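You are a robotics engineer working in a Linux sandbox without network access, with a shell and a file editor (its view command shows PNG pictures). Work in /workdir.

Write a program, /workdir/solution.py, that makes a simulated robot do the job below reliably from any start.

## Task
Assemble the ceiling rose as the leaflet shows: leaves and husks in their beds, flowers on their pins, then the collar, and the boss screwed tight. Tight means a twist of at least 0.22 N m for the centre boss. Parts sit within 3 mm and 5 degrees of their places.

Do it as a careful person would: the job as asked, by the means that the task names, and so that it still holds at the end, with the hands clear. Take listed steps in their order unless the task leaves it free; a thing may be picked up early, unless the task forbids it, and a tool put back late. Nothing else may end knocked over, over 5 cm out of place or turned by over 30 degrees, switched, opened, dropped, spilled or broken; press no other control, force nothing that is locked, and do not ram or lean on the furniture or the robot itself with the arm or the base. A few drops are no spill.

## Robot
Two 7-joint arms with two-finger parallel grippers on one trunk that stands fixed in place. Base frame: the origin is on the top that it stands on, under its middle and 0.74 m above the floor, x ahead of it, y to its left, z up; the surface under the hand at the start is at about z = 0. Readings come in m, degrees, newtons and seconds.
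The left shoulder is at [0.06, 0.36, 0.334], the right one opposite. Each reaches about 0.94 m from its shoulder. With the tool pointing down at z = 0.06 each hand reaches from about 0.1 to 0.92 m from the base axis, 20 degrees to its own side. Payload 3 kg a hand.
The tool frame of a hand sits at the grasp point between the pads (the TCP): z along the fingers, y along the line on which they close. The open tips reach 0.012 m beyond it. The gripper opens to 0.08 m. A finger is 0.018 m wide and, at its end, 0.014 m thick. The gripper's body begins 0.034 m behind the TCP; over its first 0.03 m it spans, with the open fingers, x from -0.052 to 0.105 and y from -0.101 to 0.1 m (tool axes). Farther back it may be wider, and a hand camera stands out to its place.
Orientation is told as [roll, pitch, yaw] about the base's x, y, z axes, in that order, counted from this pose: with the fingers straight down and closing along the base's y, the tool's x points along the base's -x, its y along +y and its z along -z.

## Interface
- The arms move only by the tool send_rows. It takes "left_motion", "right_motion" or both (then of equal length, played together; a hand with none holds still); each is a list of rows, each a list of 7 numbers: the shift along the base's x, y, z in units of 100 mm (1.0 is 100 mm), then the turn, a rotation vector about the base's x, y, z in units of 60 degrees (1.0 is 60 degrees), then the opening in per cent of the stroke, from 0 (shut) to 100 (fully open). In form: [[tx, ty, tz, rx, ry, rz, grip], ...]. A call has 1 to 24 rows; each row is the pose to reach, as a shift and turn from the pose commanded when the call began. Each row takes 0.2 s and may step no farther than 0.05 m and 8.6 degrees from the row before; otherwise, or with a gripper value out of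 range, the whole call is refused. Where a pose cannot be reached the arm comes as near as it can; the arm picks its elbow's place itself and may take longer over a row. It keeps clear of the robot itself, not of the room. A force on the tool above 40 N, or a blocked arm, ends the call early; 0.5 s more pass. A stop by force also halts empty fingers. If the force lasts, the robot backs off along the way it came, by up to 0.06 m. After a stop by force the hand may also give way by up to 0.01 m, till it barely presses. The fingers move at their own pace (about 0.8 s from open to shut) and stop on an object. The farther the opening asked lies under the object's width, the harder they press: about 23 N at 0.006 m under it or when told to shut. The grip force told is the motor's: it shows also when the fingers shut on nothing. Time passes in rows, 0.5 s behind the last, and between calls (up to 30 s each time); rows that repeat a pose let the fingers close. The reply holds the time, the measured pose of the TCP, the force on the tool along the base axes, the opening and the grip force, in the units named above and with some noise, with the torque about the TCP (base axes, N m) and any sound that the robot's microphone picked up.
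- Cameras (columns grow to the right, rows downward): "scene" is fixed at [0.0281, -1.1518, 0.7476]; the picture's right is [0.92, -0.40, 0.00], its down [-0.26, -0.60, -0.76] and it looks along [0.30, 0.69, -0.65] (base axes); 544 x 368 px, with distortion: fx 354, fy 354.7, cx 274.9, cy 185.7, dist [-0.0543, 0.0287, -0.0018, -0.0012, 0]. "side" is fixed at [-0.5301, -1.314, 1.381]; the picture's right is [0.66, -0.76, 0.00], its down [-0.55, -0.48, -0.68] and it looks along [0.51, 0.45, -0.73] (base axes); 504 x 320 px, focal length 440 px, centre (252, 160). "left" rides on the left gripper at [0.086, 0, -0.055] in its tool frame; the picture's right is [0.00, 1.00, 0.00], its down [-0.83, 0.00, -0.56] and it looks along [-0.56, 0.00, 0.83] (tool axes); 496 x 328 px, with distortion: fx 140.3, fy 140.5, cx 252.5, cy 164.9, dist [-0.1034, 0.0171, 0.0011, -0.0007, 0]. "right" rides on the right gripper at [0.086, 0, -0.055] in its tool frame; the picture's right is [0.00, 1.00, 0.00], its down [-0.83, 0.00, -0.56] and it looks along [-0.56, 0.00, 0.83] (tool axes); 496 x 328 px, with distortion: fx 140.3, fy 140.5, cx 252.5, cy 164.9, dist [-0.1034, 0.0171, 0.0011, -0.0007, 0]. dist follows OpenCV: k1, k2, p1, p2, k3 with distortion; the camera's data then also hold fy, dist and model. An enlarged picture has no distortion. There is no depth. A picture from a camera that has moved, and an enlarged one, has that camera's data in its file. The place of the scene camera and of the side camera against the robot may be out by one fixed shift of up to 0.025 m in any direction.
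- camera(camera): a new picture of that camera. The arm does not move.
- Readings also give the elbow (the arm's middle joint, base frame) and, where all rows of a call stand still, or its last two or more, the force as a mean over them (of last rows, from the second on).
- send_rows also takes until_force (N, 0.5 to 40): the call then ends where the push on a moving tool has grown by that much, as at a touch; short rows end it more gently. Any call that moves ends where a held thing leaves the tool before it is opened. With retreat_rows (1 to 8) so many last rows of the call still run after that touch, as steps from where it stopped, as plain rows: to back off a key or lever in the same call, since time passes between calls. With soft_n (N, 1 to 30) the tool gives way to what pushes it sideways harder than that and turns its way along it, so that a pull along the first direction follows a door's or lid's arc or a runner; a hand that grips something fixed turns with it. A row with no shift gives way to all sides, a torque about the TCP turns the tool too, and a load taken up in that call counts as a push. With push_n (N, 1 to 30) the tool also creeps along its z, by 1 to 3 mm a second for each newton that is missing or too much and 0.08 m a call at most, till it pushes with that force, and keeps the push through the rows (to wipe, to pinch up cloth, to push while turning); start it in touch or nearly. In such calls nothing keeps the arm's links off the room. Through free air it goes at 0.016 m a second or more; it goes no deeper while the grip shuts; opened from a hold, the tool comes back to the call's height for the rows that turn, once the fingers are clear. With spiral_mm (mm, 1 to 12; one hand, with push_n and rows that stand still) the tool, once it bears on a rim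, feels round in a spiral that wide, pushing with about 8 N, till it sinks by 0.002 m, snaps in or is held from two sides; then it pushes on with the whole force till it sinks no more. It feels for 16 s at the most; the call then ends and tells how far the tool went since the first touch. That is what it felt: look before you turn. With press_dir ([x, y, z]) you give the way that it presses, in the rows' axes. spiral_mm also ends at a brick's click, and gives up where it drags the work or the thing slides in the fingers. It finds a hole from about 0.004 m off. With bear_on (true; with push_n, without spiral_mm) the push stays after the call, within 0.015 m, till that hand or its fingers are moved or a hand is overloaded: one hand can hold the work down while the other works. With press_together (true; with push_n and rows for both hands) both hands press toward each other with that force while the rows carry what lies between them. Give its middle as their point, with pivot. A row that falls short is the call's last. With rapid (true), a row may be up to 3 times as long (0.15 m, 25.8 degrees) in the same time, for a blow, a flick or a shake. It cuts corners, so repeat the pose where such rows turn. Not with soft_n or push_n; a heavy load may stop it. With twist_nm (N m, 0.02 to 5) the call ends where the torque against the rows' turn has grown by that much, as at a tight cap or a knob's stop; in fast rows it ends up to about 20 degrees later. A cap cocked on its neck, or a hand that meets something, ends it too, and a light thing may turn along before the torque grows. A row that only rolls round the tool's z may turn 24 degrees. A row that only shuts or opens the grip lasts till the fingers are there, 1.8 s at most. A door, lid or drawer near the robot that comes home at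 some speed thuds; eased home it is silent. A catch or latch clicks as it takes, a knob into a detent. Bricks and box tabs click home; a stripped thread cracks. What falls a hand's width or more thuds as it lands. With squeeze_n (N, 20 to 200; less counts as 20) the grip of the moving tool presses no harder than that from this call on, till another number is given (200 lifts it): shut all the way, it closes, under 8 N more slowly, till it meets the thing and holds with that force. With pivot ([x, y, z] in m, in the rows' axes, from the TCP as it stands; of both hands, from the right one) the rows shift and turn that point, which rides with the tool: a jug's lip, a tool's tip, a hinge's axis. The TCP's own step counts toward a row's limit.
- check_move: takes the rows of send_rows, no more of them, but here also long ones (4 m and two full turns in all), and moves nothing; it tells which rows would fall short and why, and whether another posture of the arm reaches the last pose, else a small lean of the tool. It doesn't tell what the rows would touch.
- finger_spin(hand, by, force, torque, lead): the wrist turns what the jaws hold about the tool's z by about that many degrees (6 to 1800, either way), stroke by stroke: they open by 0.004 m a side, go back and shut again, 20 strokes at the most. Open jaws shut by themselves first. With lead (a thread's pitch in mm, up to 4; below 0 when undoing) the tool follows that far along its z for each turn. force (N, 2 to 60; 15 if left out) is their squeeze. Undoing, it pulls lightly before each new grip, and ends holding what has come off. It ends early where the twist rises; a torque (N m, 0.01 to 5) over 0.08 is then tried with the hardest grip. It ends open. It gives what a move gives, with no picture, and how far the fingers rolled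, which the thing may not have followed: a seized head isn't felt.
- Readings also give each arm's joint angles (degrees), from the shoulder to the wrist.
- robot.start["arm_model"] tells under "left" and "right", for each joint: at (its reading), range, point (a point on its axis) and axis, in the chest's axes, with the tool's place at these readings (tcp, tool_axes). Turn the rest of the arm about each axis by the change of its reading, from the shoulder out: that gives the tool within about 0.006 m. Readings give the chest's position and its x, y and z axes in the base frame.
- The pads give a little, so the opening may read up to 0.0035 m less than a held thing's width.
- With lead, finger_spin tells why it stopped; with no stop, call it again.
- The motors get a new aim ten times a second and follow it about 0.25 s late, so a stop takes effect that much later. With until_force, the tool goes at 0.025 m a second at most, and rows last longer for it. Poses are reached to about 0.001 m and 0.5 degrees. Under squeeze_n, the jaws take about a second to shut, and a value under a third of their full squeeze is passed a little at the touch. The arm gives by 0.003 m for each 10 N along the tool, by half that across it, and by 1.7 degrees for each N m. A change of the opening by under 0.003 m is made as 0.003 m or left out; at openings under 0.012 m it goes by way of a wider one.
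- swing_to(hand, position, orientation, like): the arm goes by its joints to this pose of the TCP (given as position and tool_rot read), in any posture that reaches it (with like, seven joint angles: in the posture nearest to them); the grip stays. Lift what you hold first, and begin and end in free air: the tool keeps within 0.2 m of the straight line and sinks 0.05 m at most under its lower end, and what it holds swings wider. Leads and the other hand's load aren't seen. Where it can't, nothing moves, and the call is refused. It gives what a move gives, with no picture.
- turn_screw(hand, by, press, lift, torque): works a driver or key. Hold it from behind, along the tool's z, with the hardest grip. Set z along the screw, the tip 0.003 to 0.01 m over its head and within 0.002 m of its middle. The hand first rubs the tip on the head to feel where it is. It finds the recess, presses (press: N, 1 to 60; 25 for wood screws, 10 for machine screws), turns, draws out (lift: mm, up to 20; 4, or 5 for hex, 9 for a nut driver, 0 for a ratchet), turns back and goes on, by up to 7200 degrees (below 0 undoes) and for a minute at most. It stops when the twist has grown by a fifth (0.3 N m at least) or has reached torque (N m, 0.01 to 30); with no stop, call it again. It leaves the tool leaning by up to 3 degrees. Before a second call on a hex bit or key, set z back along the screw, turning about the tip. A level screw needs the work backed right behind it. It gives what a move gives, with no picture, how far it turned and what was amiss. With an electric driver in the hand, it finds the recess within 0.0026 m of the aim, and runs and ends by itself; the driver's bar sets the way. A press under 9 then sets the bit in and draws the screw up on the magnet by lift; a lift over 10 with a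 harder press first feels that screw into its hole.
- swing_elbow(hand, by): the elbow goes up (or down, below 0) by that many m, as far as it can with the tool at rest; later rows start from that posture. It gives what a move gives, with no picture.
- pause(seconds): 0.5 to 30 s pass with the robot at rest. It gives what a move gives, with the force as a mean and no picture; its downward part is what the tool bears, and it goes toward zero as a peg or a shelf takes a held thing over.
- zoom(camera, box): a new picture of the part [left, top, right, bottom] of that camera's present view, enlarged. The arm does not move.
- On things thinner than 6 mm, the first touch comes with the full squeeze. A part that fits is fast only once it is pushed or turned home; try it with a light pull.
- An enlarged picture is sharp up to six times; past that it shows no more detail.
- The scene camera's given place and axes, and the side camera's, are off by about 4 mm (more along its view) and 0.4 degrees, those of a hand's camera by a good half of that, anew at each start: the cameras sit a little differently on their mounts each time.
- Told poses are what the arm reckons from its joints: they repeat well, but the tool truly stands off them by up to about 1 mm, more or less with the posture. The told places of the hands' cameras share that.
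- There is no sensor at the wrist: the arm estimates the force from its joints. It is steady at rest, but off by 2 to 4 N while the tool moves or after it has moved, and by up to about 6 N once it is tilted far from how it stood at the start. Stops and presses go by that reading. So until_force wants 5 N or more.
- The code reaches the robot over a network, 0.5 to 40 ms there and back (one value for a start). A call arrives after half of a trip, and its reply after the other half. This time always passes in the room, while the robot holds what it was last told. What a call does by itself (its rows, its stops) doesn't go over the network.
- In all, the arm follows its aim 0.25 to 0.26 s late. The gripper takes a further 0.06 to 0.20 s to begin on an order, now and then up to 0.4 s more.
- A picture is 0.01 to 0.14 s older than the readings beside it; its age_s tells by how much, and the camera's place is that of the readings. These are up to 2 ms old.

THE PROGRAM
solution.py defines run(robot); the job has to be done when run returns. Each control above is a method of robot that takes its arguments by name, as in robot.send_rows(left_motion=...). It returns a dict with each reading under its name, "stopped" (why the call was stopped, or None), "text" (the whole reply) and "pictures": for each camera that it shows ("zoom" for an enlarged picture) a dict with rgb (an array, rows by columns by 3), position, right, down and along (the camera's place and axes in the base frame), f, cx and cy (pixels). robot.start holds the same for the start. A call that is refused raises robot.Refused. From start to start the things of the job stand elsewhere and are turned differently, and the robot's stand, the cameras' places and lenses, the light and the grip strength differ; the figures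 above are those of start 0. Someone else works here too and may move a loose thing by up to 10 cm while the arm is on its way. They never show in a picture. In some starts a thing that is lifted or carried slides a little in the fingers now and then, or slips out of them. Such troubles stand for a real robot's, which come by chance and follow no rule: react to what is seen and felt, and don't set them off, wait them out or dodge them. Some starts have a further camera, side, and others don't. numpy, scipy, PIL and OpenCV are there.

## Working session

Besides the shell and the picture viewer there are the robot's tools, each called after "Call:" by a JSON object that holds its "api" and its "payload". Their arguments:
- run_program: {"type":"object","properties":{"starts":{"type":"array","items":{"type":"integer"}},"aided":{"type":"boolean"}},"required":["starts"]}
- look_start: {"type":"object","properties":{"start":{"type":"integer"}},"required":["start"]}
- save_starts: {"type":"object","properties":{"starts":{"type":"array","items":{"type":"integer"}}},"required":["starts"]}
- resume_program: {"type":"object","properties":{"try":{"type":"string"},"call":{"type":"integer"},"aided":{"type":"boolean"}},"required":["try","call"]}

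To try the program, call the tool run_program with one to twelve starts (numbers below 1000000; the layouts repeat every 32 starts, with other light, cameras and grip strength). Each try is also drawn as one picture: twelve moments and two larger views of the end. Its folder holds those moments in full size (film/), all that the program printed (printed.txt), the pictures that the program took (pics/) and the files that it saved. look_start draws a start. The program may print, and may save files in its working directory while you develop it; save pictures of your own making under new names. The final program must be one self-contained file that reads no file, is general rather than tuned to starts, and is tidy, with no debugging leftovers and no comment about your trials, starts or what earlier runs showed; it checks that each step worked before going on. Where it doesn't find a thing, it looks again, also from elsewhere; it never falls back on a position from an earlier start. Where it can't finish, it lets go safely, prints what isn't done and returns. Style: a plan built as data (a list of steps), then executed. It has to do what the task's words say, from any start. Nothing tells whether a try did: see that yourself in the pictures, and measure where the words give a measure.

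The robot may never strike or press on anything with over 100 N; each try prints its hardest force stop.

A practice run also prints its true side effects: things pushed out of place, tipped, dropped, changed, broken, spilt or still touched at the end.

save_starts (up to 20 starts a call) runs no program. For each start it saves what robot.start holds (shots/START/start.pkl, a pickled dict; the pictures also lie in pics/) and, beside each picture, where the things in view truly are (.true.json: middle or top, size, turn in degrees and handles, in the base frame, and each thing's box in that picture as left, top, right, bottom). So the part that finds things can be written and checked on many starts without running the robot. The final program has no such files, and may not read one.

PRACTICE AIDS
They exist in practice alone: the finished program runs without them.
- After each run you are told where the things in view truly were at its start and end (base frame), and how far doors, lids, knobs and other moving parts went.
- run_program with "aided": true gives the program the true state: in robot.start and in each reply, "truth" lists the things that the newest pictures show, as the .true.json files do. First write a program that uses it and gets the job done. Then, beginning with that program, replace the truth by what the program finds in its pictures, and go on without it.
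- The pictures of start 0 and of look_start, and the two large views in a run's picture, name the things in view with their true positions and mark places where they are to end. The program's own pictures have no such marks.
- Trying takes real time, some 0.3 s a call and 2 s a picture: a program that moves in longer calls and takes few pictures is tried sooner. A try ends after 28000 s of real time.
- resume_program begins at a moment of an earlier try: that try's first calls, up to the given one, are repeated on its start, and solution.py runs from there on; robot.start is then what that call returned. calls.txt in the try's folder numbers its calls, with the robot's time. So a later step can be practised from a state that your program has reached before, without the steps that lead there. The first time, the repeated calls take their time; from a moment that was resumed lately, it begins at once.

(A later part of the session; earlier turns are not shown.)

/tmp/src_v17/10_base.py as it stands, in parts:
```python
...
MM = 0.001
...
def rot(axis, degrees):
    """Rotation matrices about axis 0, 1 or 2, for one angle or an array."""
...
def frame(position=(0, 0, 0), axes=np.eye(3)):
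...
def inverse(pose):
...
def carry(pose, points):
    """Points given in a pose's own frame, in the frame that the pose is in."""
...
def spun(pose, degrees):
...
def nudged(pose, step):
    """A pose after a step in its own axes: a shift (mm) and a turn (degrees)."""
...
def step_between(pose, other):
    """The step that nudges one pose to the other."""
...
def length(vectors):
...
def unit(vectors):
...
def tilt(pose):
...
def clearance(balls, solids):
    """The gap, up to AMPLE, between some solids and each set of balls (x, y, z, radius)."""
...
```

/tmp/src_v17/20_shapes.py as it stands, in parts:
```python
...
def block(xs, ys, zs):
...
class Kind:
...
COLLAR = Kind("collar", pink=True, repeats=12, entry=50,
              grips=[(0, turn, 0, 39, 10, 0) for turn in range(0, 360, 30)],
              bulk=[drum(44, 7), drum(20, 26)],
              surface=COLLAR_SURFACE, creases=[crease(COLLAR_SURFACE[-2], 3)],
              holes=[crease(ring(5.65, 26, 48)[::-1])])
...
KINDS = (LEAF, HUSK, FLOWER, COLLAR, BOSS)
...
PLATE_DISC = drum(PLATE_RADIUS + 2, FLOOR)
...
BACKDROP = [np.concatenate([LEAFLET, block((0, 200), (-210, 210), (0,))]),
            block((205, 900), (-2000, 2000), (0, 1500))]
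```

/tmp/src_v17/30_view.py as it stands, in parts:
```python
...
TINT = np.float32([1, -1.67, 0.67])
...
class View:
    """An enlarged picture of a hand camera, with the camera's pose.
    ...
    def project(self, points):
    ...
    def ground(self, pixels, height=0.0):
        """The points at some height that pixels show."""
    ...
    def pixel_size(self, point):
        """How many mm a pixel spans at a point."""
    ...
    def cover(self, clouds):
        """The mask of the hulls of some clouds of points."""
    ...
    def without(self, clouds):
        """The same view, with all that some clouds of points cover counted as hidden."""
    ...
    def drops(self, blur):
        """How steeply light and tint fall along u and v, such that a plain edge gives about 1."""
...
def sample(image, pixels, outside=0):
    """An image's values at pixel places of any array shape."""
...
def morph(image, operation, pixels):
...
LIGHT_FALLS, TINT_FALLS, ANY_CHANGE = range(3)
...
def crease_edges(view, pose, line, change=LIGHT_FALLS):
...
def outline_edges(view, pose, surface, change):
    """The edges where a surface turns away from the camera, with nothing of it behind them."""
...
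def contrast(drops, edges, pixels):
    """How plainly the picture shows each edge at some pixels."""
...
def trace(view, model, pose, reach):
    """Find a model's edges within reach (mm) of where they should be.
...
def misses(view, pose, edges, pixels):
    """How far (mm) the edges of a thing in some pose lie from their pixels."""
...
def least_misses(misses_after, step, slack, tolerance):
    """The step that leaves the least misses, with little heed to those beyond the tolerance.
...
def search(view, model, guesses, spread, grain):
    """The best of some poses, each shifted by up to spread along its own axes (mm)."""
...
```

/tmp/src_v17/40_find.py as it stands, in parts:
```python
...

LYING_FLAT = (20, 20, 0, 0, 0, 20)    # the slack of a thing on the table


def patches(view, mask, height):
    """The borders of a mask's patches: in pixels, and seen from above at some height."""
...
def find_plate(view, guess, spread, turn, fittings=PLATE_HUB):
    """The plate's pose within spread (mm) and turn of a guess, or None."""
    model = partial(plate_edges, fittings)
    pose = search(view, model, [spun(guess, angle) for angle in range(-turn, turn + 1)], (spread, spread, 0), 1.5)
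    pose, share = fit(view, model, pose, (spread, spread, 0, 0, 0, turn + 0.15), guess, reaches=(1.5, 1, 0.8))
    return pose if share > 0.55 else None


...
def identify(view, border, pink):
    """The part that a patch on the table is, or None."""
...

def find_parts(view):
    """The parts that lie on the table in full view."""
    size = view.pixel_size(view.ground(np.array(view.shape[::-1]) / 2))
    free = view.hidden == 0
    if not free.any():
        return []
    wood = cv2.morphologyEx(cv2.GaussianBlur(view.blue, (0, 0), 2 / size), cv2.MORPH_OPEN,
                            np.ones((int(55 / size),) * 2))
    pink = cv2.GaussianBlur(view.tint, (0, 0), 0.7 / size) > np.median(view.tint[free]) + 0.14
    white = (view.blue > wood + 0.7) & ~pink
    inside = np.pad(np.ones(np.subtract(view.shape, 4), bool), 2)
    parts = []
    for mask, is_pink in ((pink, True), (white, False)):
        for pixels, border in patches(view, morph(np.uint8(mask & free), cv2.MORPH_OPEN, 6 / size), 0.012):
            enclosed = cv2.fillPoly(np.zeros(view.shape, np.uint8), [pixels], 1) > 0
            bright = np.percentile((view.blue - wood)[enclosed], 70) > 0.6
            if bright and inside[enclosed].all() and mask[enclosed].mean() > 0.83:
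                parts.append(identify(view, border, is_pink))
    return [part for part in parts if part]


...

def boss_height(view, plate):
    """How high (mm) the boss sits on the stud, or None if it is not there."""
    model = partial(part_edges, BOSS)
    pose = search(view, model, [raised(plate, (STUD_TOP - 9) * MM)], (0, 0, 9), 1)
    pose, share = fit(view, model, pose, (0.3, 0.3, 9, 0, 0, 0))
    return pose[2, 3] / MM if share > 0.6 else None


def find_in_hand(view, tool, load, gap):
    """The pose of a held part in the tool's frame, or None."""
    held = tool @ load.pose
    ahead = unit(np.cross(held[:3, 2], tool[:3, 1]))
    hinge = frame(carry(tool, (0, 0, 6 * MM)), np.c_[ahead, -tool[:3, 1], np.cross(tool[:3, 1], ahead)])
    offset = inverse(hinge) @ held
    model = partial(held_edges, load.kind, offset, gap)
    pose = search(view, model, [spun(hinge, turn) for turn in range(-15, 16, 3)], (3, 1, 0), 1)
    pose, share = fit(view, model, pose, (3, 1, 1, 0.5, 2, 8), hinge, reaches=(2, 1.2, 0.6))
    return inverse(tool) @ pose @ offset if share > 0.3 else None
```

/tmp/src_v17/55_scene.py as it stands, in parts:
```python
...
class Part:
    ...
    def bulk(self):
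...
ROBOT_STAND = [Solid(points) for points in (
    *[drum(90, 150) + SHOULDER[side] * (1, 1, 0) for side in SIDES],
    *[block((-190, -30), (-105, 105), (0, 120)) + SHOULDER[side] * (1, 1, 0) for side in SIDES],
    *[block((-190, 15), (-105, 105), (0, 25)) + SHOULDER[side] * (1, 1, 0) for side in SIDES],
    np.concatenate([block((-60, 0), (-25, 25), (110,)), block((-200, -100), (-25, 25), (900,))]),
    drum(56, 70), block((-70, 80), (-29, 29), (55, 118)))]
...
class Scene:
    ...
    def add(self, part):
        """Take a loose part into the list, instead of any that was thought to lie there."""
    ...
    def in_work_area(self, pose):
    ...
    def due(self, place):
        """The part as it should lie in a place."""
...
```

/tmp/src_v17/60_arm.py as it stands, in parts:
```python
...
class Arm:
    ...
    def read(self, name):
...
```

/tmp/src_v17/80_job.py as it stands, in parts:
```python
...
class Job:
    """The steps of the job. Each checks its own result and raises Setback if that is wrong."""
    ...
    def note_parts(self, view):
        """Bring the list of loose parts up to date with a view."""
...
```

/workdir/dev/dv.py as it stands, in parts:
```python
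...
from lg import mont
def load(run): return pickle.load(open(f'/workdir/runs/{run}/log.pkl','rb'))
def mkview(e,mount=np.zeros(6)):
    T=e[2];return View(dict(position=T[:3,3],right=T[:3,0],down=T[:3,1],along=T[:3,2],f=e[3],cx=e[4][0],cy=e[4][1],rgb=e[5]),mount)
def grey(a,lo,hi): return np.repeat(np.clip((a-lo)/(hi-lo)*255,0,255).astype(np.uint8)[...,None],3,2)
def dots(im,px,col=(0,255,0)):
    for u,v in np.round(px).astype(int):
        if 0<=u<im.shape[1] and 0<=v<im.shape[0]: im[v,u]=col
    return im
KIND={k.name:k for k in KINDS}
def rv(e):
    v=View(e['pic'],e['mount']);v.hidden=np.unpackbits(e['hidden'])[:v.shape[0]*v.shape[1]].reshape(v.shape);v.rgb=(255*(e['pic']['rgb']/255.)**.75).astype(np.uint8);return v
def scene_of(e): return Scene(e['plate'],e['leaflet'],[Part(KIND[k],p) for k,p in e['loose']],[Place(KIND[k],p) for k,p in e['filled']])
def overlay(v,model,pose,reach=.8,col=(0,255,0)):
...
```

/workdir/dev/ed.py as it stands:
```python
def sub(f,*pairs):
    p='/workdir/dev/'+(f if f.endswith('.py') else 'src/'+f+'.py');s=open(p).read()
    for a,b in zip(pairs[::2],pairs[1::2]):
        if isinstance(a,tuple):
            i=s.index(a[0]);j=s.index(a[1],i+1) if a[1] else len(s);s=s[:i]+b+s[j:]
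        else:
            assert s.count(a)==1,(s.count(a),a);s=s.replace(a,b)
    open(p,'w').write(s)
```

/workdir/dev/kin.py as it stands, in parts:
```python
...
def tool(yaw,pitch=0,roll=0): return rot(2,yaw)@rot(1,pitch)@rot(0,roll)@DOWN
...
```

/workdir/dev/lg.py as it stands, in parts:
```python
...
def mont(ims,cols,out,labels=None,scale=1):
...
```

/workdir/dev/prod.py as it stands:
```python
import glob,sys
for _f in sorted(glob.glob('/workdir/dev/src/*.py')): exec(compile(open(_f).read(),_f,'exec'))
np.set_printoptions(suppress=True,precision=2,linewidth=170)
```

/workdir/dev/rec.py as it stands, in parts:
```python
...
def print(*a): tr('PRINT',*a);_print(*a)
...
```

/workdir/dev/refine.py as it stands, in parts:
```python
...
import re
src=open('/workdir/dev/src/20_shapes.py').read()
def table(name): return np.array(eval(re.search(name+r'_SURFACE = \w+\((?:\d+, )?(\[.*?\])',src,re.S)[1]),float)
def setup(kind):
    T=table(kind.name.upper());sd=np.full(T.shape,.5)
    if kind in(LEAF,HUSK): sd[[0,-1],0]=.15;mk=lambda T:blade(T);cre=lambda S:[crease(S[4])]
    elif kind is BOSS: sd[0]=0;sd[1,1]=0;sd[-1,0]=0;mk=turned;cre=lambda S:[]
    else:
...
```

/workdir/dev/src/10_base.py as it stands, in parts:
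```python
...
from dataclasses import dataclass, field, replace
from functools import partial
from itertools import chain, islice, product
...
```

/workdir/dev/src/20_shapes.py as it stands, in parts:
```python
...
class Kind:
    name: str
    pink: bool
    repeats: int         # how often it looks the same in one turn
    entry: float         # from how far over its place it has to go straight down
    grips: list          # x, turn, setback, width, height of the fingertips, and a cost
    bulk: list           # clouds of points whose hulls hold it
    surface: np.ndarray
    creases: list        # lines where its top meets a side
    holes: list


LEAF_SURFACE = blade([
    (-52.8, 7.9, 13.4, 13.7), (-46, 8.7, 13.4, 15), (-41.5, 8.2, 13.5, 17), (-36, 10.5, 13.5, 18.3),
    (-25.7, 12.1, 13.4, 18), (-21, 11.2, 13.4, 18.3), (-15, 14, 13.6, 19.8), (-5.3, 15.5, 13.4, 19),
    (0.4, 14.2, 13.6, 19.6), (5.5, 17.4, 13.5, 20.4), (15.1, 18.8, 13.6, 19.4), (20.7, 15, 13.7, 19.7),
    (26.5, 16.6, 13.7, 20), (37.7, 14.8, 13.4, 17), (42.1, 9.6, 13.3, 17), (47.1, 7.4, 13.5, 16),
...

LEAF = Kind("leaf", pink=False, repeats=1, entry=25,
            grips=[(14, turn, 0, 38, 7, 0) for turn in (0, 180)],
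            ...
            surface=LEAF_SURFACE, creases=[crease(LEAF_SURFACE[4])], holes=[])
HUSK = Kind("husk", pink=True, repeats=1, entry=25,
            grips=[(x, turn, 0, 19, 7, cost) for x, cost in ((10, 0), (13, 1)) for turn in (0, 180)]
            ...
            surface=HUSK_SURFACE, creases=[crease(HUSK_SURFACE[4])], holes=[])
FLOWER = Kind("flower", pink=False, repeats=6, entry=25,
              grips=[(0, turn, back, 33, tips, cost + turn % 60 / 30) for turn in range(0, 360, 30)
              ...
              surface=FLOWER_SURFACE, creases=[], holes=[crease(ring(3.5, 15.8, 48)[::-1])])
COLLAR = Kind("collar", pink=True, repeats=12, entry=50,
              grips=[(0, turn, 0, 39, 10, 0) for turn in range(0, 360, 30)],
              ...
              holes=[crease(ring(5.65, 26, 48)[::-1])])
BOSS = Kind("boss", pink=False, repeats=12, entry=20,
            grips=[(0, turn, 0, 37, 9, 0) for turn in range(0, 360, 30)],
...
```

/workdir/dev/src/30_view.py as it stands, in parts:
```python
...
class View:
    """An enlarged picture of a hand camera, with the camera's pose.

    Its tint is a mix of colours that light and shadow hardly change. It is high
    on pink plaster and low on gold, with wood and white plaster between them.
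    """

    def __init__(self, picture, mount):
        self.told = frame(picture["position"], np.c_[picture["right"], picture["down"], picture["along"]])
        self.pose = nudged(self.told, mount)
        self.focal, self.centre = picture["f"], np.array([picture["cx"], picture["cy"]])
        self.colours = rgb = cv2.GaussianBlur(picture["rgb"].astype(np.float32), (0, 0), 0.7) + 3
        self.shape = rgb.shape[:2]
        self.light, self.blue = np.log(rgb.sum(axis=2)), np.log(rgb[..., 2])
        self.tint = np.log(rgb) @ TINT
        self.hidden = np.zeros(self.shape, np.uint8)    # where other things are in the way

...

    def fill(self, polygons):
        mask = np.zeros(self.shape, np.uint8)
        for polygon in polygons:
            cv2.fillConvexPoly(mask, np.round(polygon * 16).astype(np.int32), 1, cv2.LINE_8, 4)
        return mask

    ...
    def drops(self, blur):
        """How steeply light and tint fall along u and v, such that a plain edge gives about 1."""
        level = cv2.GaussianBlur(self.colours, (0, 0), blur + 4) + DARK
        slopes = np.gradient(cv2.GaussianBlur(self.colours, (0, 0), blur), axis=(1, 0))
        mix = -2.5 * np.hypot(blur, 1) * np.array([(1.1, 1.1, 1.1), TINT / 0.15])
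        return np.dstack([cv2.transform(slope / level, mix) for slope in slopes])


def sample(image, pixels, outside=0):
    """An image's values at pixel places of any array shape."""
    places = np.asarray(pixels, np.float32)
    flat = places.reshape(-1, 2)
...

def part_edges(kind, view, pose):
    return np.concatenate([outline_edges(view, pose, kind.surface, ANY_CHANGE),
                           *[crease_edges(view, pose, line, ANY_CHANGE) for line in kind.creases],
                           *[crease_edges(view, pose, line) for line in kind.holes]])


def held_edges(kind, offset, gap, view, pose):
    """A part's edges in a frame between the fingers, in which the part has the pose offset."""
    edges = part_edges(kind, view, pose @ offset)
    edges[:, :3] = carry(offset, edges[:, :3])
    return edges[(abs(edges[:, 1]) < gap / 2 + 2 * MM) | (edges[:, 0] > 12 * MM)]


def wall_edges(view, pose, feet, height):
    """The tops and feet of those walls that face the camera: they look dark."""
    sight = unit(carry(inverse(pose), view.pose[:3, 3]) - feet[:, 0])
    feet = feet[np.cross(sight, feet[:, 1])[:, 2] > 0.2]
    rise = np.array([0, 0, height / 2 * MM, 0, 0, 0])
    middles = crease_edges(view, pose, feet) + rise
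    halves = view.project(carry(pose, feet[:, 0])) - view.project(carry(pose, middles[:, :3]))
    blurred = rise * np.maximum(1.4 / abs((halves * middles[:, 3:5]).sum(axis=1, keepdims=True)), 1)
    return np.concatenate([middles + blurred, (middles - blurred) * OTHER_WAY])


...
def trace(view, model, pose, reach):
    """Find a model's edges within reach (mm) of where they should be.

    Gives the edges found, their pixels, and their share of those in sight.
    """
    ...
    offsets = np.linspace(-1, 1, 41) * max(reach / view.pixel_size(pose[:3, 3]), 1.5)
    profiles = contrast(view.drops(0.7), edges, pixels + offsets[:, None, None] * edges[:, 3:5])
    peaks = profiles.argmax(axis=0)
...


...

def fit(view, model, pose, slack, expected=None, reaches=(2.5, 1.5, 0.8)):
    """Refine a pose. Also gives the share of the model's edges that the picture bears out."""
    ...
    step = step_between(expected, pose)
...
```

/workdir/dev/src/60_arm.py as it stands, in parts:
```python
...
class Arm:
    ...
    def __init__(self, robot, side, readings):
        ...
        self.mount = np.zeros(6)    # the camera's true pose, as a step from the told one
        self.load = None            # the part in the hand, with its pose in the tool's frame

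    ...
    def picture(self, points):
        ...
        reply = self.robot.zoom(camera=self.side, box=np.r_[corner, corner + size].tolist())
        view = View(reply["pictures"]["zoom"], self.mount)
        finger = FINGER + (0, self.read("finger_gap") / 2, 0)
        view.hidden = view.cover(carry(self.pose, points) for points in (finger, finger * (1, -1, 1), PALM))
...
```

View /workdir/runs/020_start61/seq.png

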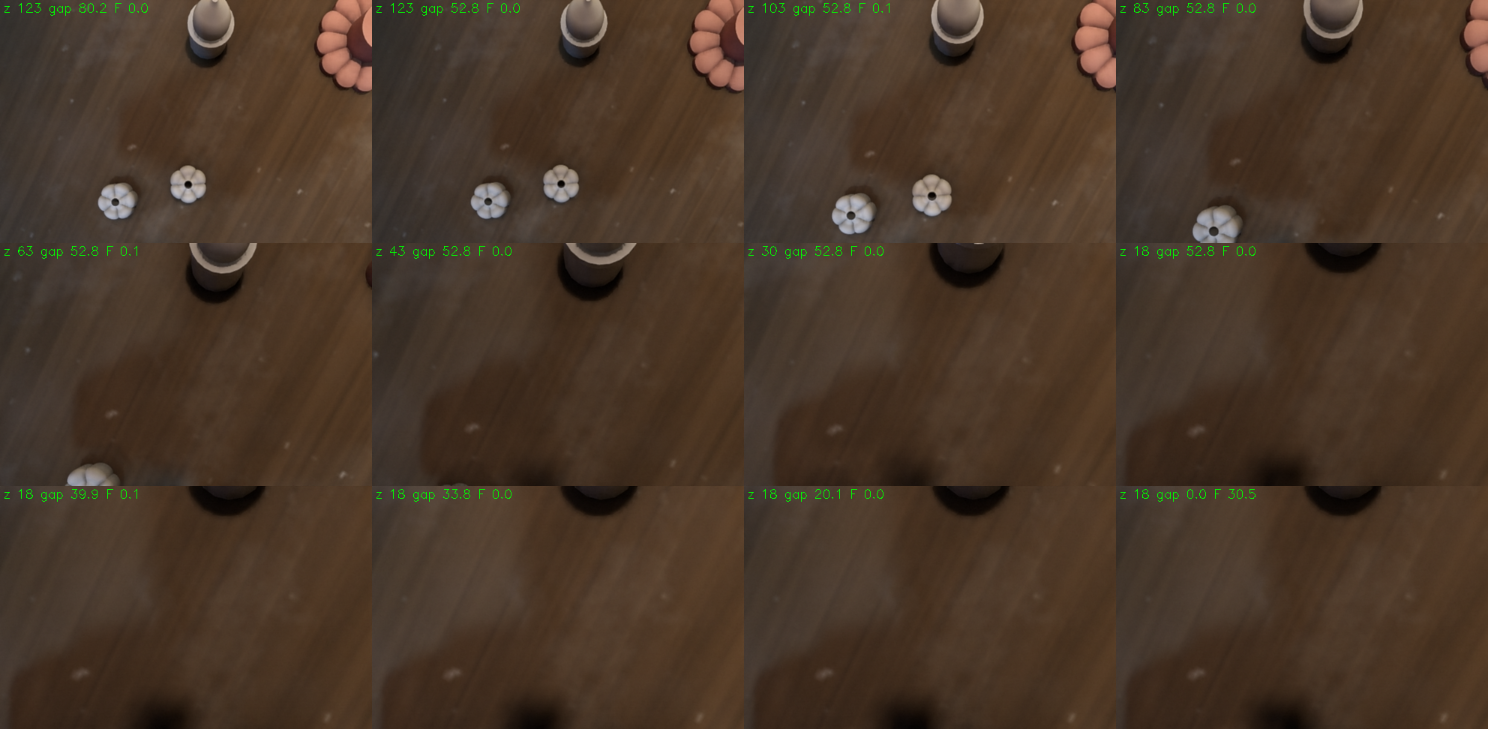

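```bash
cd /workdir/dev; export OMP_NUM_THREADS=1; python - <<'E'
from ed import sub
sub('10_base','from functools import partial','from functools import cached_property, partial')
sub('20_shapes','''    pink: bool
    repeats''','''    count: int
    pink: bool
    repeats''',
'''    grips: list ''','''    waist: float         # the height of its middle
    grips: list ''',
'''    holes: list
''','''    holes: list

    @property
    def over(self):
        """The step that turns it upside down."""
        return frame((0, 0, 2 * self.waist * MM), rot(0, 180))
''',
'Kind("leaf", pink=False, repeats=1, entry=25,','Kind("leaf", count=6, pink=False, repeats=1, entry=25, waist=9.5,',
'Kind("husk", pink=True, repeats=1, entry=25,','Kind("husk", count=6, pink=True, repeats=1, entry=25, waist=10.5,',
'Kind("flower", pink=False, repeats=6, entry=25,','Kind("flower", count=6, pink=False, repeats=6, entry=25, waist=8,',
'Kind("collar", pink=True, repeats=12, entry=50,','Kind("collar", count=1, pink=True, repeats=12, entry=50, waist=14,',
'Kind("boss", pink=False, repeats=12, entry=20,','Kind("boss", count=1, pink=False, repeats=12, entry=20, waist=18,')
sub('30_view','''    on pink plaster and low on gold, with wood and white plaster between them.
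    """

    def __init__(self, picture, mount):''','''    on pink plaster and low on gold, and near zero on wood and white plaster.
    """

    def __init__(self, picture, mount, cast):''',
'np.log(rgb) @ TINT','np.log(rgb) @ TINT - np.float32(cast)',
'''    def fill(self''','''    @cached_property
    def scale(self):
        """How many mm of the table a pixel in the middle spans."""
        return self.pixel_size(self.ground(np.array(self.shape[::-1]) / 2))

    def fill(self''',
'''for slope in slopes])
''','''for slope in slopes])

    @cached_property
    def fine_drops(self):
        return self.drops(0.7)
''',
'contrast(view.drops(0.7),','contrast(view.fine_drops,',
('def part_edges','def wall_edges'),'''def part_edges(kind, view, pose):
    edges = [outline_edges(view, pose, kind.surface, ANY_CHANGE)]
    if unit(carry(inverse(pose), view.pose[:3, 3]))[2] > 0.35:
        edges += [crease_edges(view, pose, line, ANY_CHANGE) for line in kind.creases]
        edges += [crease_edges(view, pose, line) for line in kind.holes]
    return np.concatenate(edges)


def offset_edges(kind, offset, view, pose):
    """A part's edges in another frame, in which the part has the pose offset."""
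    edges = part_edges(kind, view, pose @ offset)
    edges[:, :3] = carry(offset, edges[:, :3])
    return edges


def held_edges(kind, offset, gap, view, pose):
    """The same for a frame between the fingers, without the edges that lie behind them."""
    edges = offset_edges(kind, offset, view, pose)
    return edges[(abs(edges[:, 1]) < gap / 2 + 2 * MM) | (edges[:, 0] > 12 * MM)]


''',
('def fit(',None),'''def fit(views, model, pose, slack, expected=None, reaches=(2.5, 1.5, 0.8)):
    """Refine a pose. Also gives the share of the model's edges that the pictures bear out."""
    def misses_after(trial):
        return np.concatenate([misses(view, nudged(expected, trial), *seen) for view, seen in sightings])

    expected = pose if expected is None else expected
    step = step_between(expected, pose)
    for reach in reaches:
        sightings = [(view, trace(view, model, pose, reach)[:2]) for view in views]
        step = least_misses(misses_after, step, slack, reach / 3)
        pose = nudged(expected, step)
    return pose, np.mean([trace(view, model, pose, reaches[-1])[2] for view in views])


''')
import re
p='src/40_find.py';s=open(p).read().replace('fit(view,','fit([view],');open(p,'w').write(s)
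sub('40_find',('def find_parts','def boss_height'),'''def plaster(view):
    """The masks of white and of pink plaster, and how much brighter each pixel is than its ground."""
    blue = cv2.GaussianBlur(view.blue, (0, 0), 2 / view.scale)
    gleam = view.blue - cv2.morphologyEx(blue, cv2.MORPH_OPEN, np.ones((int(55 / view.scale) + 1,) * 2))
    tint = cv2.GaussianBlur(view.tint, (0, 0), 0.7 / view.scale)
    return ((gleam > 0.7) & (GOLD < tint) & (tint < PINK), tint >= PINK), gleam


def plaster_patches(view, height):
    """The patches of plaster in full view: their borders at some height, and whether they are pink."""
    masks, gleam = plaster(view)
    inside = np.pad(np.ones(np.subtract(view.shape, 4), bool), 2)
    for pink, mask in enumerate(masks):
        for pixels, border in patches(view, morph(np.uint8(mask > view.hidden), cv2.MORPH_OPEN, 6 / view.scale), height):
            enclosed = cv2.fillPoly(np.zeros(view.shape, np.uint8), [pixels], 1) > 0
            if np.percentile(gleam[enclosed], 70) > 0.6 and inside[enclosed].all() and mask[enclosed].mean() > 0.83:
                yield border, bool(pink)


def find_parts(view):
    """The parts that lie flat on the table."""
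    return filter(None, [identify(view, *patch) for patch in plaster_patches(view, 0.012)])


def relief(view, kind, pose):
    """How uneven the shading is on that face of a part which is turned to the camera."""
    face = kind.surface[1] + (0, 0, (1.7 * kind.waist * MM) * (carry(inverse(pose), view.pose[:3, 3])[2] > 0))
    mask = cv2.fillPoly(np.zeros(view.shape, np.uint8), [np.int32(view.project(carry(pose, face)))], 1)
    holes = view.cover(carry(pose, line[:, 0] * (1, 1, 0) + (0, 0, face[0, 2])) for line in kind.holes)
    mask = morph(np.uint8(mask > view.hidden | holes), cv2.MORPH_ERODE, 3 / view.scale + 2)
    rows, columns = np.nonzero(mask)
    if len(rows) < 40:
        return np.inf
    plane = np.c_[rows, columns, np.ones(len(rows))]
    shade = np.zeros(view.shape)
    shade[mask > 0] = view.light[mask > 0] - plane @ np.linalg.lstsq(plane, view.light[mask > 0], rcond=None)[0]
    fine, coarse = [cv2.GaussianBlur(shade, (0, 0), blur)[mask > 0]
                    / cv2.GaussianBlur(np.float64(mask), (0, 0), blur)[mask > 0] for blur in (0.8, 3 / view.scale)]
    return np.median(abs(fine - coarse))


def face_up(views, kind, pose):
    """A pose, or the same upside down: the outline is alike, but a top is carved and an underside flat."""
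    if kind.count == 1 or abs(pose[2, 2]) < 0.8:
        return pose
    flat = np.median([relief(view, kind, pose) for view in views]) < FLAT
    return pose @ kind.over if flat == (pose[2, 2] > 0) else pose


def find_again(view, part):
    """The pose of a part that lies about where it is expected, either way round, or None."""
    footing = frame(part.pose[:3, 3])
    model = partial(offset_edges, part.kind, inverse(footing) @ part.pose)
    turns = (-6, 0, 6, 174, 180, 186) if part.kind.repeats == 1 else np.arange(-3, 3) * 60 / part.kind.repeats
    guess = search(view, model, [spun(footing, turn) for turn in turns], (6, 6, 0), 1.2)
    pose, share = fit([view], model, guess, LYING_FLAT)
    return face_up([view], part.kind, pose @ inverse(footing) @ part.pose) if share > 0.65 else None


def stray_map(view, kind, known):
    """For each pixel: 1 if a stray part may account for it, 0 if a known part covers it, else -1."""
    akin = view.cover(points for part in known if part.kind.pink == kind.pink for points in part.bulk())
    covered = view.without(points for part in known for points in part.bulk()).hidden
    return np.float32(np.where(plaster(view)[0][kind.pink] > akin | view.hidden, 1, covered - 1.0))


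def rough_poses(views, maps, kind, spot):
    """Poses near a spot in all attitudes, first those in which a part covers the most of some maps."""
    places = spot * (1, 1, 0) + block(range(-36, 37, 2), range(-36, 37, 2), range(8, 75, 3))
    body, shrink = kind.surface[:, ::3].reshape(-1, 3) - (0, 0, kind.waist * MM), 4
    pixels = [(view.project(places) + 0.5) / shrink - 0.5 for view in views]
    maps = [cv2.resize(image, None, fx=1 / shrink, fy=1 / shrink, interpolation=cv2.INTER_AREA) for image in maps]
    found = []
    for yaw, lean, roll in product(range(0, 360, 15), range(0, 181, 30), range(0, 360 // kind.repeats, 30)):
        if roll and not lean % 180:
            continue
        axes, scores = rot(2, yaw) @ rot(1, lean) @ rot(2, roll), 0
        for view, image, at in zip(views, maps, pixels):
            outline = (view.project(spot + body @ axes.T) - view.project(spot)) / shrink
            half = int(abs(outline).max()) + 1
            stamp = cv2.fillConvexPoly(np.zeros((2 * half + 1,) * 2, np.float32),
                                       cv2.convexHull(np.int32((outline + half) * 16)), 1, cv2.LINE_8, 4)
            scores += sample(cv2.filter2D(image, -1, stamp), at)
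        found.append((scores.max(), frame(places[scores.argmax()] - axes[:, 2] * kind.waist * MM, axes)))
    return [pose for _, pose in sorted(found, key=lambda entry: -entry[0])]


def find_stray(views, kind, spot, known):
    """The part that lies near a spot in any attitude, and how well several views bear that out."""
    model, maps = partial(part_edges, kind), [stray_map(view, kind, known) for view in views]
    views = [view.without([]) for view in views]
    for view, image in zip(views, maps):
        view.hidden |= morph(np.uint8(image == 0), cv2.MORPH_ERODE, 4 / view.scale)
    found = []
    for guess in rough_poses(views, maps, kind, spot)[:60]:
        pose, share = fit(views, model, guess, (9, 9, 9, 20, 20, 20), reaches=(4, 3, 2, 1.2, 0.8))
        outlines = [view.cover([carry(pose, kind.surface).reshape(-1, 3)]) > 0 for view in views]
        found.append((share - np.mean([(image[outline] < 0).sum() / (outline.sum() + 1)
                                       for image, outline in zip(maps, outlines)]), pose))
    merit, pose = max(found, key=lambda entry: entry[0])
    return Part(kind, face_up(views, kind, pose)), merit


''','LYING_FLAT = (20, 20, 0, 0, 0, 20)    # the slack of a thing on the table\n','''LYING_FLAT = (20, 20, 0, 0, 0, 20)    # the slack of a thing on the table
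GOLD, PINK = -0.18, 0.14              # the tints between which plaster is white
FLAT = 0.011                          # the relief up to which a face is not carved
''',
('def find_in_hand',None),'''def find_in_hand(view, tool, load, gap):
    """The pose of a held part in the tool's frame, or None. The part may have slid or swung."""
    ahead = unit(np.cross((0, 0, 1), tool[:3, 1]))
    hinge = frame(carry(tool, (0, 0, 6 * MM)), np.c_[ahead, -tool[:3, 1], np.cross(tool[:3, 1], ahead)])
    offset = inverse(hinge) @ tool @ load.pose
    model = partial(held_edges, load.kind, offset, gap)
    guess = search(view, model, [spun(hinge, turn) for turn in range(-15, 16, 3)], (3, 1, 0), 1)
    pose, share = fit([view], model, guess, (3, 1, 1, 0.5, 2, 8), hinge, reaches=(2, 1.2, 0.6))
    for swing in range(-32, 33, 8) if share < 0.75 else ():
        swung = hinge @ frame((0, 0, -5 * MM), rot(1, swing))
        guess = search(view, model, [spun(swung, turn) for turn in range(-12, 13, 4)], (10, 0, 10), 1.2)
        other, other_share = fit([view], model, guess, (3, 1, 3, 0.5, 3, 8), reaches=(2, 1.2, 0.6))
        other_share -= 0.12 + abs(swing) / 400
        if other_share > share:
            pose, share = other, other_share
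    return inverse(tool) @ pose @ offset if share > 0.3 else None


''')
sub('60_arm','''        self.load = None ''','''        self.cast = 0               # the tint that the camera gives to wood
        self.load = None ''','self.mount)\n        finger','self.mount, self.cast)\n        finger')
sub('dv.py',"def load(run): return pickle.load(open(f'/workdir/runs/{run}/log.pkl','rb'))","""def load(run):
    L=pickle.load(open(f'/workdir/runs/{run}/log.pkl','rb'))
    if L and 'cast' not in L[0]:
        C={}
        for e in L:
            if 'check_camera' in e['tag']:
                v=rv(dict(e,cast=0)).without([carry(e['plate'],PLATE_DISC)]);C.setdefault(e['side'],[]).append(np.median(v.tint[v.hidden==0]))
        for e in L: e['cast']=np.median(C[e['side']])
    return L""","View(e['pic'],e['mount'])","View(e['pic'],e['mount'],e['cast'])")
E
cat > t19.py <<'E'
# survey detections and relief statistics
from dv import *
np.set_printoptions(precision=0)
for run in sys.argv[1:]:
    L=load(run);S=[e for e in L if 'look_over' in e['tag']][:8];job=Job.__new__(Job);job.scene=sc=scene_of(S[0]);n=0
    for e in S: job.note_parts(rv(e))
    out={k:[] for k in KINDS[:3]};o2={k:[] for k in KINDS[:3]};w=[]
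    for e,n in zip(L,L[1:]):
        if e['tag'].startswith('note_part'):
            v=rv(e);c=e['points'].mean(0);p=min(scene_of(e).loose,key=lambda p:length(p.pose[:3,3]-c));P=find_again(v,p);w.append(np.median(v.tint))
            if P is not None and p.kind in out: out[p.kind].append(relief(v,p.kind,P))
        if e['tag'].startswith('seat') and not e['load']:
            v=rv(e);s2=scene_of(e);p=s2.due(s2.filled[-1]);P=find_again(v,p)
            if P is not None and p.kind in out: o2[p.kind].append(relief(v,p.kind,P))
    print(run,[sum(p.kind is k for p in sc.loose) for k in KINDS],'wood',np.array([min(w),max(w)])*100 if w else '',*[f'{k.name} {np.sort(np.array(x)*1000)[[0,len(x)//2]].round()}' for o in (out,o2) for k,x in o.items() if x])
E
R=($(ls ../runs | grep -E '^01[4578]')); (python t19.py ${R[@]:0:11} > /tmp/a.txt 2>&1 & python t19.py ${R[@]:11} > /tmp/b.txt 2>&1; wait); cat /tmp/a.txt /tmp/b.txt
```

```text
014_start1 [6, 6, 6, 1, 1] wood 
014_start15 [6, 6, 6, 1, 1] wood 
014_start16 [6, 6, 6, 1, 1] wood 
014_start3 [6, 6, 6, 1, 1] wood 
014_start31 [6, 6, 6, 1, 1] wood 
014_start7 [6, 6, 6, 1, 1] wood 
Traceback (most recent call last):
  File "/workdir/dev/t19.py", line 13, in <module>
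    v=rv(e);s2=scene_of(e);p=s2.due(s2.filled[-1]);P=find_again(v,p)
                                    ~~~~~~~~~^^^^
IndexError: list index out of range
017_start48 [6, 6, 6, 1, 1] wood [-6.  4.] leaf [24. 28.] husk [15. 18.] flower [56. 63.] leaf [24. 33.] husk [19. 28.] flower [62. 80.]
017_start50 [6, 6, 6, 1, 1] wood [-2. -1.] leaf [21. 25.] leaf [26. 29.]
017_start57 [6, 6, 6, 1, 1] wood [-6.  2.] leaf [23. 25.] husk [13. 22.] flower [59. 70.] leaf [25. 29.] husk [17. 24.] flower [ 76. 104.]
017_start59 [6, 6, 6, 1, 1] wood [-5.  4.] leaf [22. 34.] husk [15. 22.] flower [57. 66.] leaf [25. 31.] husk [20. 29.] flower [55. 99.]
017_start61 [6, 6, 6, 1, 1] wood [-5.  5.] leaf [17. 30.] husk [14. 21.] flower [47. 72.] leaf [20. 35.] husk [19. 23.] flower [61. 71.]
018_start13 [6, 6, 6, 1, 1] wood [-6.  3.] leaf [20. 32.] husk [24. 26.] flower [66. 70.] leaf [28. 39.] husk [34. 34.] flower [113. 113.]
018_start17 [6, 6, 6, 1, 1] wood [-6.  3.] leaf [19. 31.] husk [16. 26.] flower [65. 72.] leaf [28. 34.] husk [27. 27.] flower [109. 109.]
018_start19 [6, 6, 6, 1, 1] wood [-3.  3.] leaf [16. 26.] husk [16. 20.] flower [56. 82.] leaf [31. 41.] husk [31. 31.]
018_start20 [6, 6, 6, 1, 1] wood [-4.  3.] leaf [22. 23.] husk [17. 22.] flower [58. 79.] leaf [18. 44.] husk [37. 37.] flower [106. 106.]
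018_start22 [6, 6, 6, 1, 1] wood [-4.  1.] leaf [20. 26.] husk [18. 23.] flower [82. 95.] leaf [31. 50.] husk [36. 36.] flower [88. 88.]
```

```bash
cd /workdir/dev; export OMP_NUM_THREADS=1; cat > t20.py <<'E'
from dv import *
import time
np.set_printoptions(precision=0)
ims=[];lab=[]
for s in sys.argv[2:]:
    L=load(f'018_start{s}');I=[i for i,e in enumerate(L) if 'look_over' in e['tag']][-8:];job=Job.__new__(Job);job.scene=sc=scene_of(L[I[0]]);tried=[]
    for i in I: job.note_parts(rv(L[i]))
    close=L[I[-1]+1:];TT={(t['name'],tuple(np.round(t['centre'],2))):t for e in L[I[0]:] for t in e['truth']}
    for e in [x for x in close if np.ptp(x['points'][:,0])>.3][:1]+[L[i] for i in I]:
        known=lambda:sc.loose+[sc.due(p) for p in sc.filled]
        v=rv(e).without([carry(sc.leaflet,BACKDROP[0])]+[c for p in known() for c in p.bulk()])
        for b,pink in plaster_patches(v,.02):
            spot=np.r_[b.mean(0),.02]
            if not (sc.in_work_area(frame(spot)) and 0<spot[0]<.73) or any(length(spot-t)<.025 for t in tried) or clearance(np.r_[spot,0][None],ROBOT_STAND)<.003: continue
            tried.append(spot)
            C=sorted([x for x in close if length(x['points'].mean(0)[:2]-spot[:2])<np.ptp(x['points'][:,0])/2-.02],key=lambda x:length(x['points'].mean(0)[:2]-spot[:2]))[:3]
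            if len(C)<2: print(s,spot/MM,pink,'no views',np.array(cv2.minAreaRect(b/MM)[1]));continue
            V=[rv(x).without([carry(sc.leaflet,BACKDROP[0])]) for x in C];t=time.time()
            R=sorted([find_stray(V,k,spot,known()) for k in KINDS if k.pink==pink and k is not COLLAR],key=lambda r:-r[1]);p=R[0][0];mid=carry(p.pose,(0,0,p.kind.waist*MM))
            tt=[(np.array(x['centre'])/MM,x.get('tilt')) for x in TT.values() if length(np.array(x['centre'])-mid)<.02]
            print(s,len(V),[(q.kind.name,round(float(m),2)) for q,m in R],mid/MM,round(tilt(p.pose)),'low',round(carry(p.pose,p.kind.surface)[...,2].min()/MM,1),tt,np.array([relief(x,p.kind,p.pose) for x in V])*1000,f'{(time.time()-t)/len(R):.0f}s',flush=True)
            if R[0][1]>.45: sc.add(p)
            for x in V[:2]:
                overlay(x,partial(part_edges,p.kind),p.pose);u=np.clip(x.project(mid).astype(int),0,(496,324));ims.append(np.pad(x.rgb,((90,90),(90,90),(0,0)))[u[1]:u[1]+180,u[0]:u[0]+180]);lab.append(f'{s} {p.kind.name} {tilt(p.pose):.0f} {R[0][1]:.2f}')
mont(ims,8,sys.argv[1],lab)
E
(python t20.py a 20 13 17 > /tmp/a.txt 2>&1 & python t20.py b 22 19 > /tmp/b.txt 2>&1; wait); cat /tmp/a.txt /tmp/b.txt
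```

```text
20 3 [('leaf', 0.86), ('boss', 0.36), ('flower', 0.35)] [266. 180.  35.] 1 low 25.3 [(array([266., 179.,  36.]), 0)] [34. 17. 14.] 5s
20 3 [('husk', 0.77)] [342. 136.  32.] 0 low 21.4 [(array([342., 135.,  33.]), 0)] [23. 15. 12.] 5s
20 2 [('boss', 0.66), ('flower', 0.39), ('leaf', 0.34)] [ 302. -172.   18.] 113 low -1.0 [] [89. inf] 4s
20 [ 358. -241.   20.] True no views [3. 6.]
20 2 [('husk', 0.69)] [ 342. -218.   15.] 53 low -6.8 [] [33. 44.] 5s
20 2 [('husk', 0.25)] [ 196. -300.    5.] 82 low -15.4 [] [68. inf] 5s
20 2 [('husk', 0.88)] [498. -76.  13.] 88 low -2.1 [(array([498., -75.,   8.]), 90)] [inf inf] 5s
20 3 [('flower', -0.27), ('boss', -0.37), ('leaf', -0.47)] [246. 310.  70.] 99 low 53.7 [] [inf inf 30.] 6s
20 [420. 731.  20.] False no views [3. 2.]
20 3 [('boss', 0.43), ('leaf', 0.32), ('flower', 0.16)] [276. 175.  38.] 63 low 15.2 [(array([266., 179.,  36.]), 0)] [28. 23. 16.] 6s
20 [708. 416.  20.] True no views [3. 7.]
13 3 [('flower', 0.79), ('boss', 0.36), ('leaf', 0.28)] [462.  99.  32.] 13 low 20.5 [(array([461.,  99.,  33.]), 12)] [92. 66. 24.] 6s
13 3 [('leaf', 0.8), ('flower', 0.34), ('boss', 0.29)] [268.   9.  31.] 7 low 14.8 [] [29. 27. 26.] 6s
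13 3 [('husk', 0.78)] [220.  57.  29.] 91 low 21.0 [] [inf inf 36.] 7s
13 2 [('flower', 0.83), ('boss', 0.78), ('leaf', 0.54)] [265. -13.  35.] 93 low 18.0 [] [inf inf] 4s
13 3 [('flower', 0.64), ('boss', 0.38), ('leaf', 0.26)] [223.  55.  31.] 87 low 14.4 [] [111.  27.  31.] 6s
13 2 [('boss', 0.77), ('flower', 0.56), ('leaf', 0.42)] [262.  -2.  32.] 4 low 13.3 [] [49. 42.] 4s
13 3 [('husk', 0.63)] [ 161. -304.    3.] 18 low -10.7 [(array([ 161., -303.,    8.]), 90)] [21. 25. 22.] 8s
13 2 [('husk', 0.82)] [ 160. -165.    8.] 88 low 0.2 [(array([ 160., -165.,    8.]), 90)] [84. inf] 5s
13 [ 444. -368.   20.] True no views [2. 8.]
13 2 [('flower', 0.76), ('leaf', 0.37), ('boss', 0.13)] [ 368. -147.   11.] 125 low -5.1 [] [ 42. 123.] 4s
13 2 [('boss', -0.04), ('flower', -0.15), ('leaf', -0.24)] [ 210. -120.   82.] 79 low 62.1 [] [inf inf] 4s
13 3 [('flower', 0.69), ('leaf', 0.41), ('boss', 0.21)] [ 158. -301.   13.] 112 low -3.7 [(array([ 161., -303.,    8.]), 90)] [31. 32. 26.] 6s
13 3 [('leaf', 0.93), ('flower', 0.55), ('boss', 0.28)] [268.   9.  35.] 8 low 20.8 [] [26. 33. 16.] 6s
13 [50. 58. 20.] False no views [4. 9.]
13 [453. 616.  20.] False no views [5. 7.]
13 [445. 231.  20.] False no views [2. 2.]
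13 [296. 226.  20.] False no views [5. 4.]
17 3 [('leaf', 0.91), ('flower', 0.38), ('boss', 0.37)] [442.  73.  35.] 5 low 24.4 [] [30. 20. 13.] 5s
17 3 [('flower', 0.8), ('leaf', 0.19), ('boss', -0.04)] [265. 108.  34.] 2 low 25.3 [(array([265., 109.,  34.]), 0)] [90. 35. 39.] 5s
17 3 [('husk', 0.79)] [294.  72.  37.] 89 low 22.0 [(array([294.,  73.,  34.]), 90)] [inf inf inf] 6s
17 [254. -33.  20.] False no views [ 8. 74.]
17 2 [('boss', 0.69), ('leaf', 0.39), ('flower', 0.29)] [ 230. -247.   21.] 114 low 1.7 [] [21. 24.] 4s
17 [  25. -548.   20.] False no views [2. 2.]
17 [345. -71.  20.] False no views [4. 3.]
17 2 [('husk', 0.93)] [ 544. -274.    8.] 86 low -0.2 [(array([ 544., -275.,    8.]), 90)] [inf inf] 5s
17 2 [('husk', 0.94)] [ 489. -202.    8.] 89 low -2.9 [(array([ 489., -201.,    8.]), 90)] [inf inf] 5s
17 3 [('leaf', 0.49), ('boss', 0.49), ('flower', 0.34)] [425. 127.  32.] 92 low 13.3 [(array([426., 127.,  32.]), 0)] [58. inf 10.] 5s
17 2 [('flower', 0.17), ('leaf', 0.12), ('boss', 0.06)] [  84. -200.    7.] 4 low -2.3 [] [20. 21.] 4s
17 3 [('flower', 0.1), ('boss', 0.02), ('leaf', 0.01)] [271. 229.  73.] 101 low 55.8 [] [inf inf inf] 5s
17 2 [('flower', 0.75), ('leaf', 0.38), ('boss', 0.2)] [144.  -0.  13.] 44 low -4.5 [(array([145.,  -1.,   8.]), 180)] [78. 47.] 4s
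22 3 [('leaf', 0.76), ('boss', 0.37), ('flower', 0.26)] [390. -15.  37.] 163 low 21.7 [(array([389., -15.,  36.]), 180)] [11.  5.  6.] 5s
22 3 [('flower', 0.74), ('leaf', 0.35), ('boss', 0.21)] [ 387. -128.   39.] 84 low 21.9 [] [inf 11.  5.] 5s
22 3 [('flower', 0.75), ('leaf', 0.25), ('boss', 0.18)] [ 286. -146.   31.] 166 low 20.1 [(array([ 288., -146.,   32.]), 171)] [7. 3. 4.] 6s
22 3 [('husk', 0.63)] [ 383. -220.   32.] 109 low 14.6 [(array([ 385., -221.,   32.]), 90)] [inf inf inf] 7s
22 [ 245. -221.   20.] False no views [ 5. 50.]
22 2 [('flower', 0.46), ('leaf', 0.38), ('boss', 0.34)] [  20. -281.   19.] 91 low 2.5 [] [56. 17.] 4s
22 2 [('husk', 0.9)] [ 177. -524.   10.] 89 low 2.0 [(array([ 177., -525.,    8.]), 90)] [inf inf] 5s
22 3 [('flower', 0.84), ('boss', 0.62), ('leaf', 0.45)] [ 384. -216.   43.] 119 low 26.4 [(array([ 385., -221.,   32.]), 90)] [15. inf 16.] 6s
22 2 [('husk', 0.75)] [ 451. -430.   10.] 90 low -5.5 [] [inf inf] 5s
22 3 [('husk', 0.88)] [ 385. -429.   19.] 89 low -0.1 [(array([ 384., -428.,   19.]), 90)] [39.  7. inf] 7s
22 2 [('leaf', 0.63), ('flower', 0.51), ('boss', 0.22)] [394.  14.  53.] 92 low -0.2 [] [inf 22.] 4s
22 [453. 417.  20.] False no views [5. 7.]
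22 [283.  42.  20.] False no views [6. 3.]
19 2 [('flower', 0.9), ('boss', 0.56), ('leaf', 0.5)] [494. -49.  15.] 130 low -0.7 [(array([497., -48.,  16.]), 49)] [107. 105.] 4s
19 2 [('boss', 0.73), ('flower', 0.32), ('leaf', 0.26)] [ 297. -199.   20.] 85 low 1.0 [] [ 9. inf] 4s
19 3 [('leaf', 0.85), ('boss', 0.39), ('flower', 0.36)] [285. -95.  44.] 15 low 20.8 [] [21. 26. 20.] 6s
19 3 [('husk', 0.76)] [323. -67.  35.] 122 low 22.6 [(array([323., -66.,  36.]), 90)] [12. inf 23.] 6s
19 3 [('leaf', 0.56), ('flower', 0.4), ('boss', 0.27)] [ 271. -104.   15.] 85 low -38.1 [] [inf inf 12.] 6s
19 2 [('flower', 0.68), ('leaf', 0.01), ('boss', -0.3)] [ 147. -583.   17.] 90 low -0.2 [(array([ 147., -584.,   15.]), 90)] [inf inf] 4s
19 2 [('leaf', -0.62), ('flower', -0.69), ('boss', -0.85)] [  30. -619.   83.] 103 low 64.5 [] [inf 10.] 4s
19 [ 356. -561.   20.] True no views [2. 2.]
19 2 [('husk', 0.97)] [ 227. -421.   19.] 92 low 2.3 [(array([ 227., -422.,   17.]), 92)] [inf inf] 5s
19 2 [('husk', 0.66)] [ 565. -265.   21.] 93 low 1.4 [(array([ 564., -266.,   19.]), 90)] [17. inf] 5s
19 2 [('husk', 0.88)] [ 486. -218.    1.] 15 low -11.5 [] [ 9. 39.] 4s
19 [451. 514.  20.] False no views [3. 7.]
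19 3 [('flower', 0.71), ('leaf', 0.12), ('boss', -0.04)] [377.  50.  25.] 87 low 7.9 [(array([374.,  47.,  33.]), 0)] [inf inf inf] 5s
19 2 [('leaf', 0.46), ('flower', 0.27), ('boss', 0.11)] [583. 211.  64.] 93 low 12.7 [] [43. 38.] 4s
```

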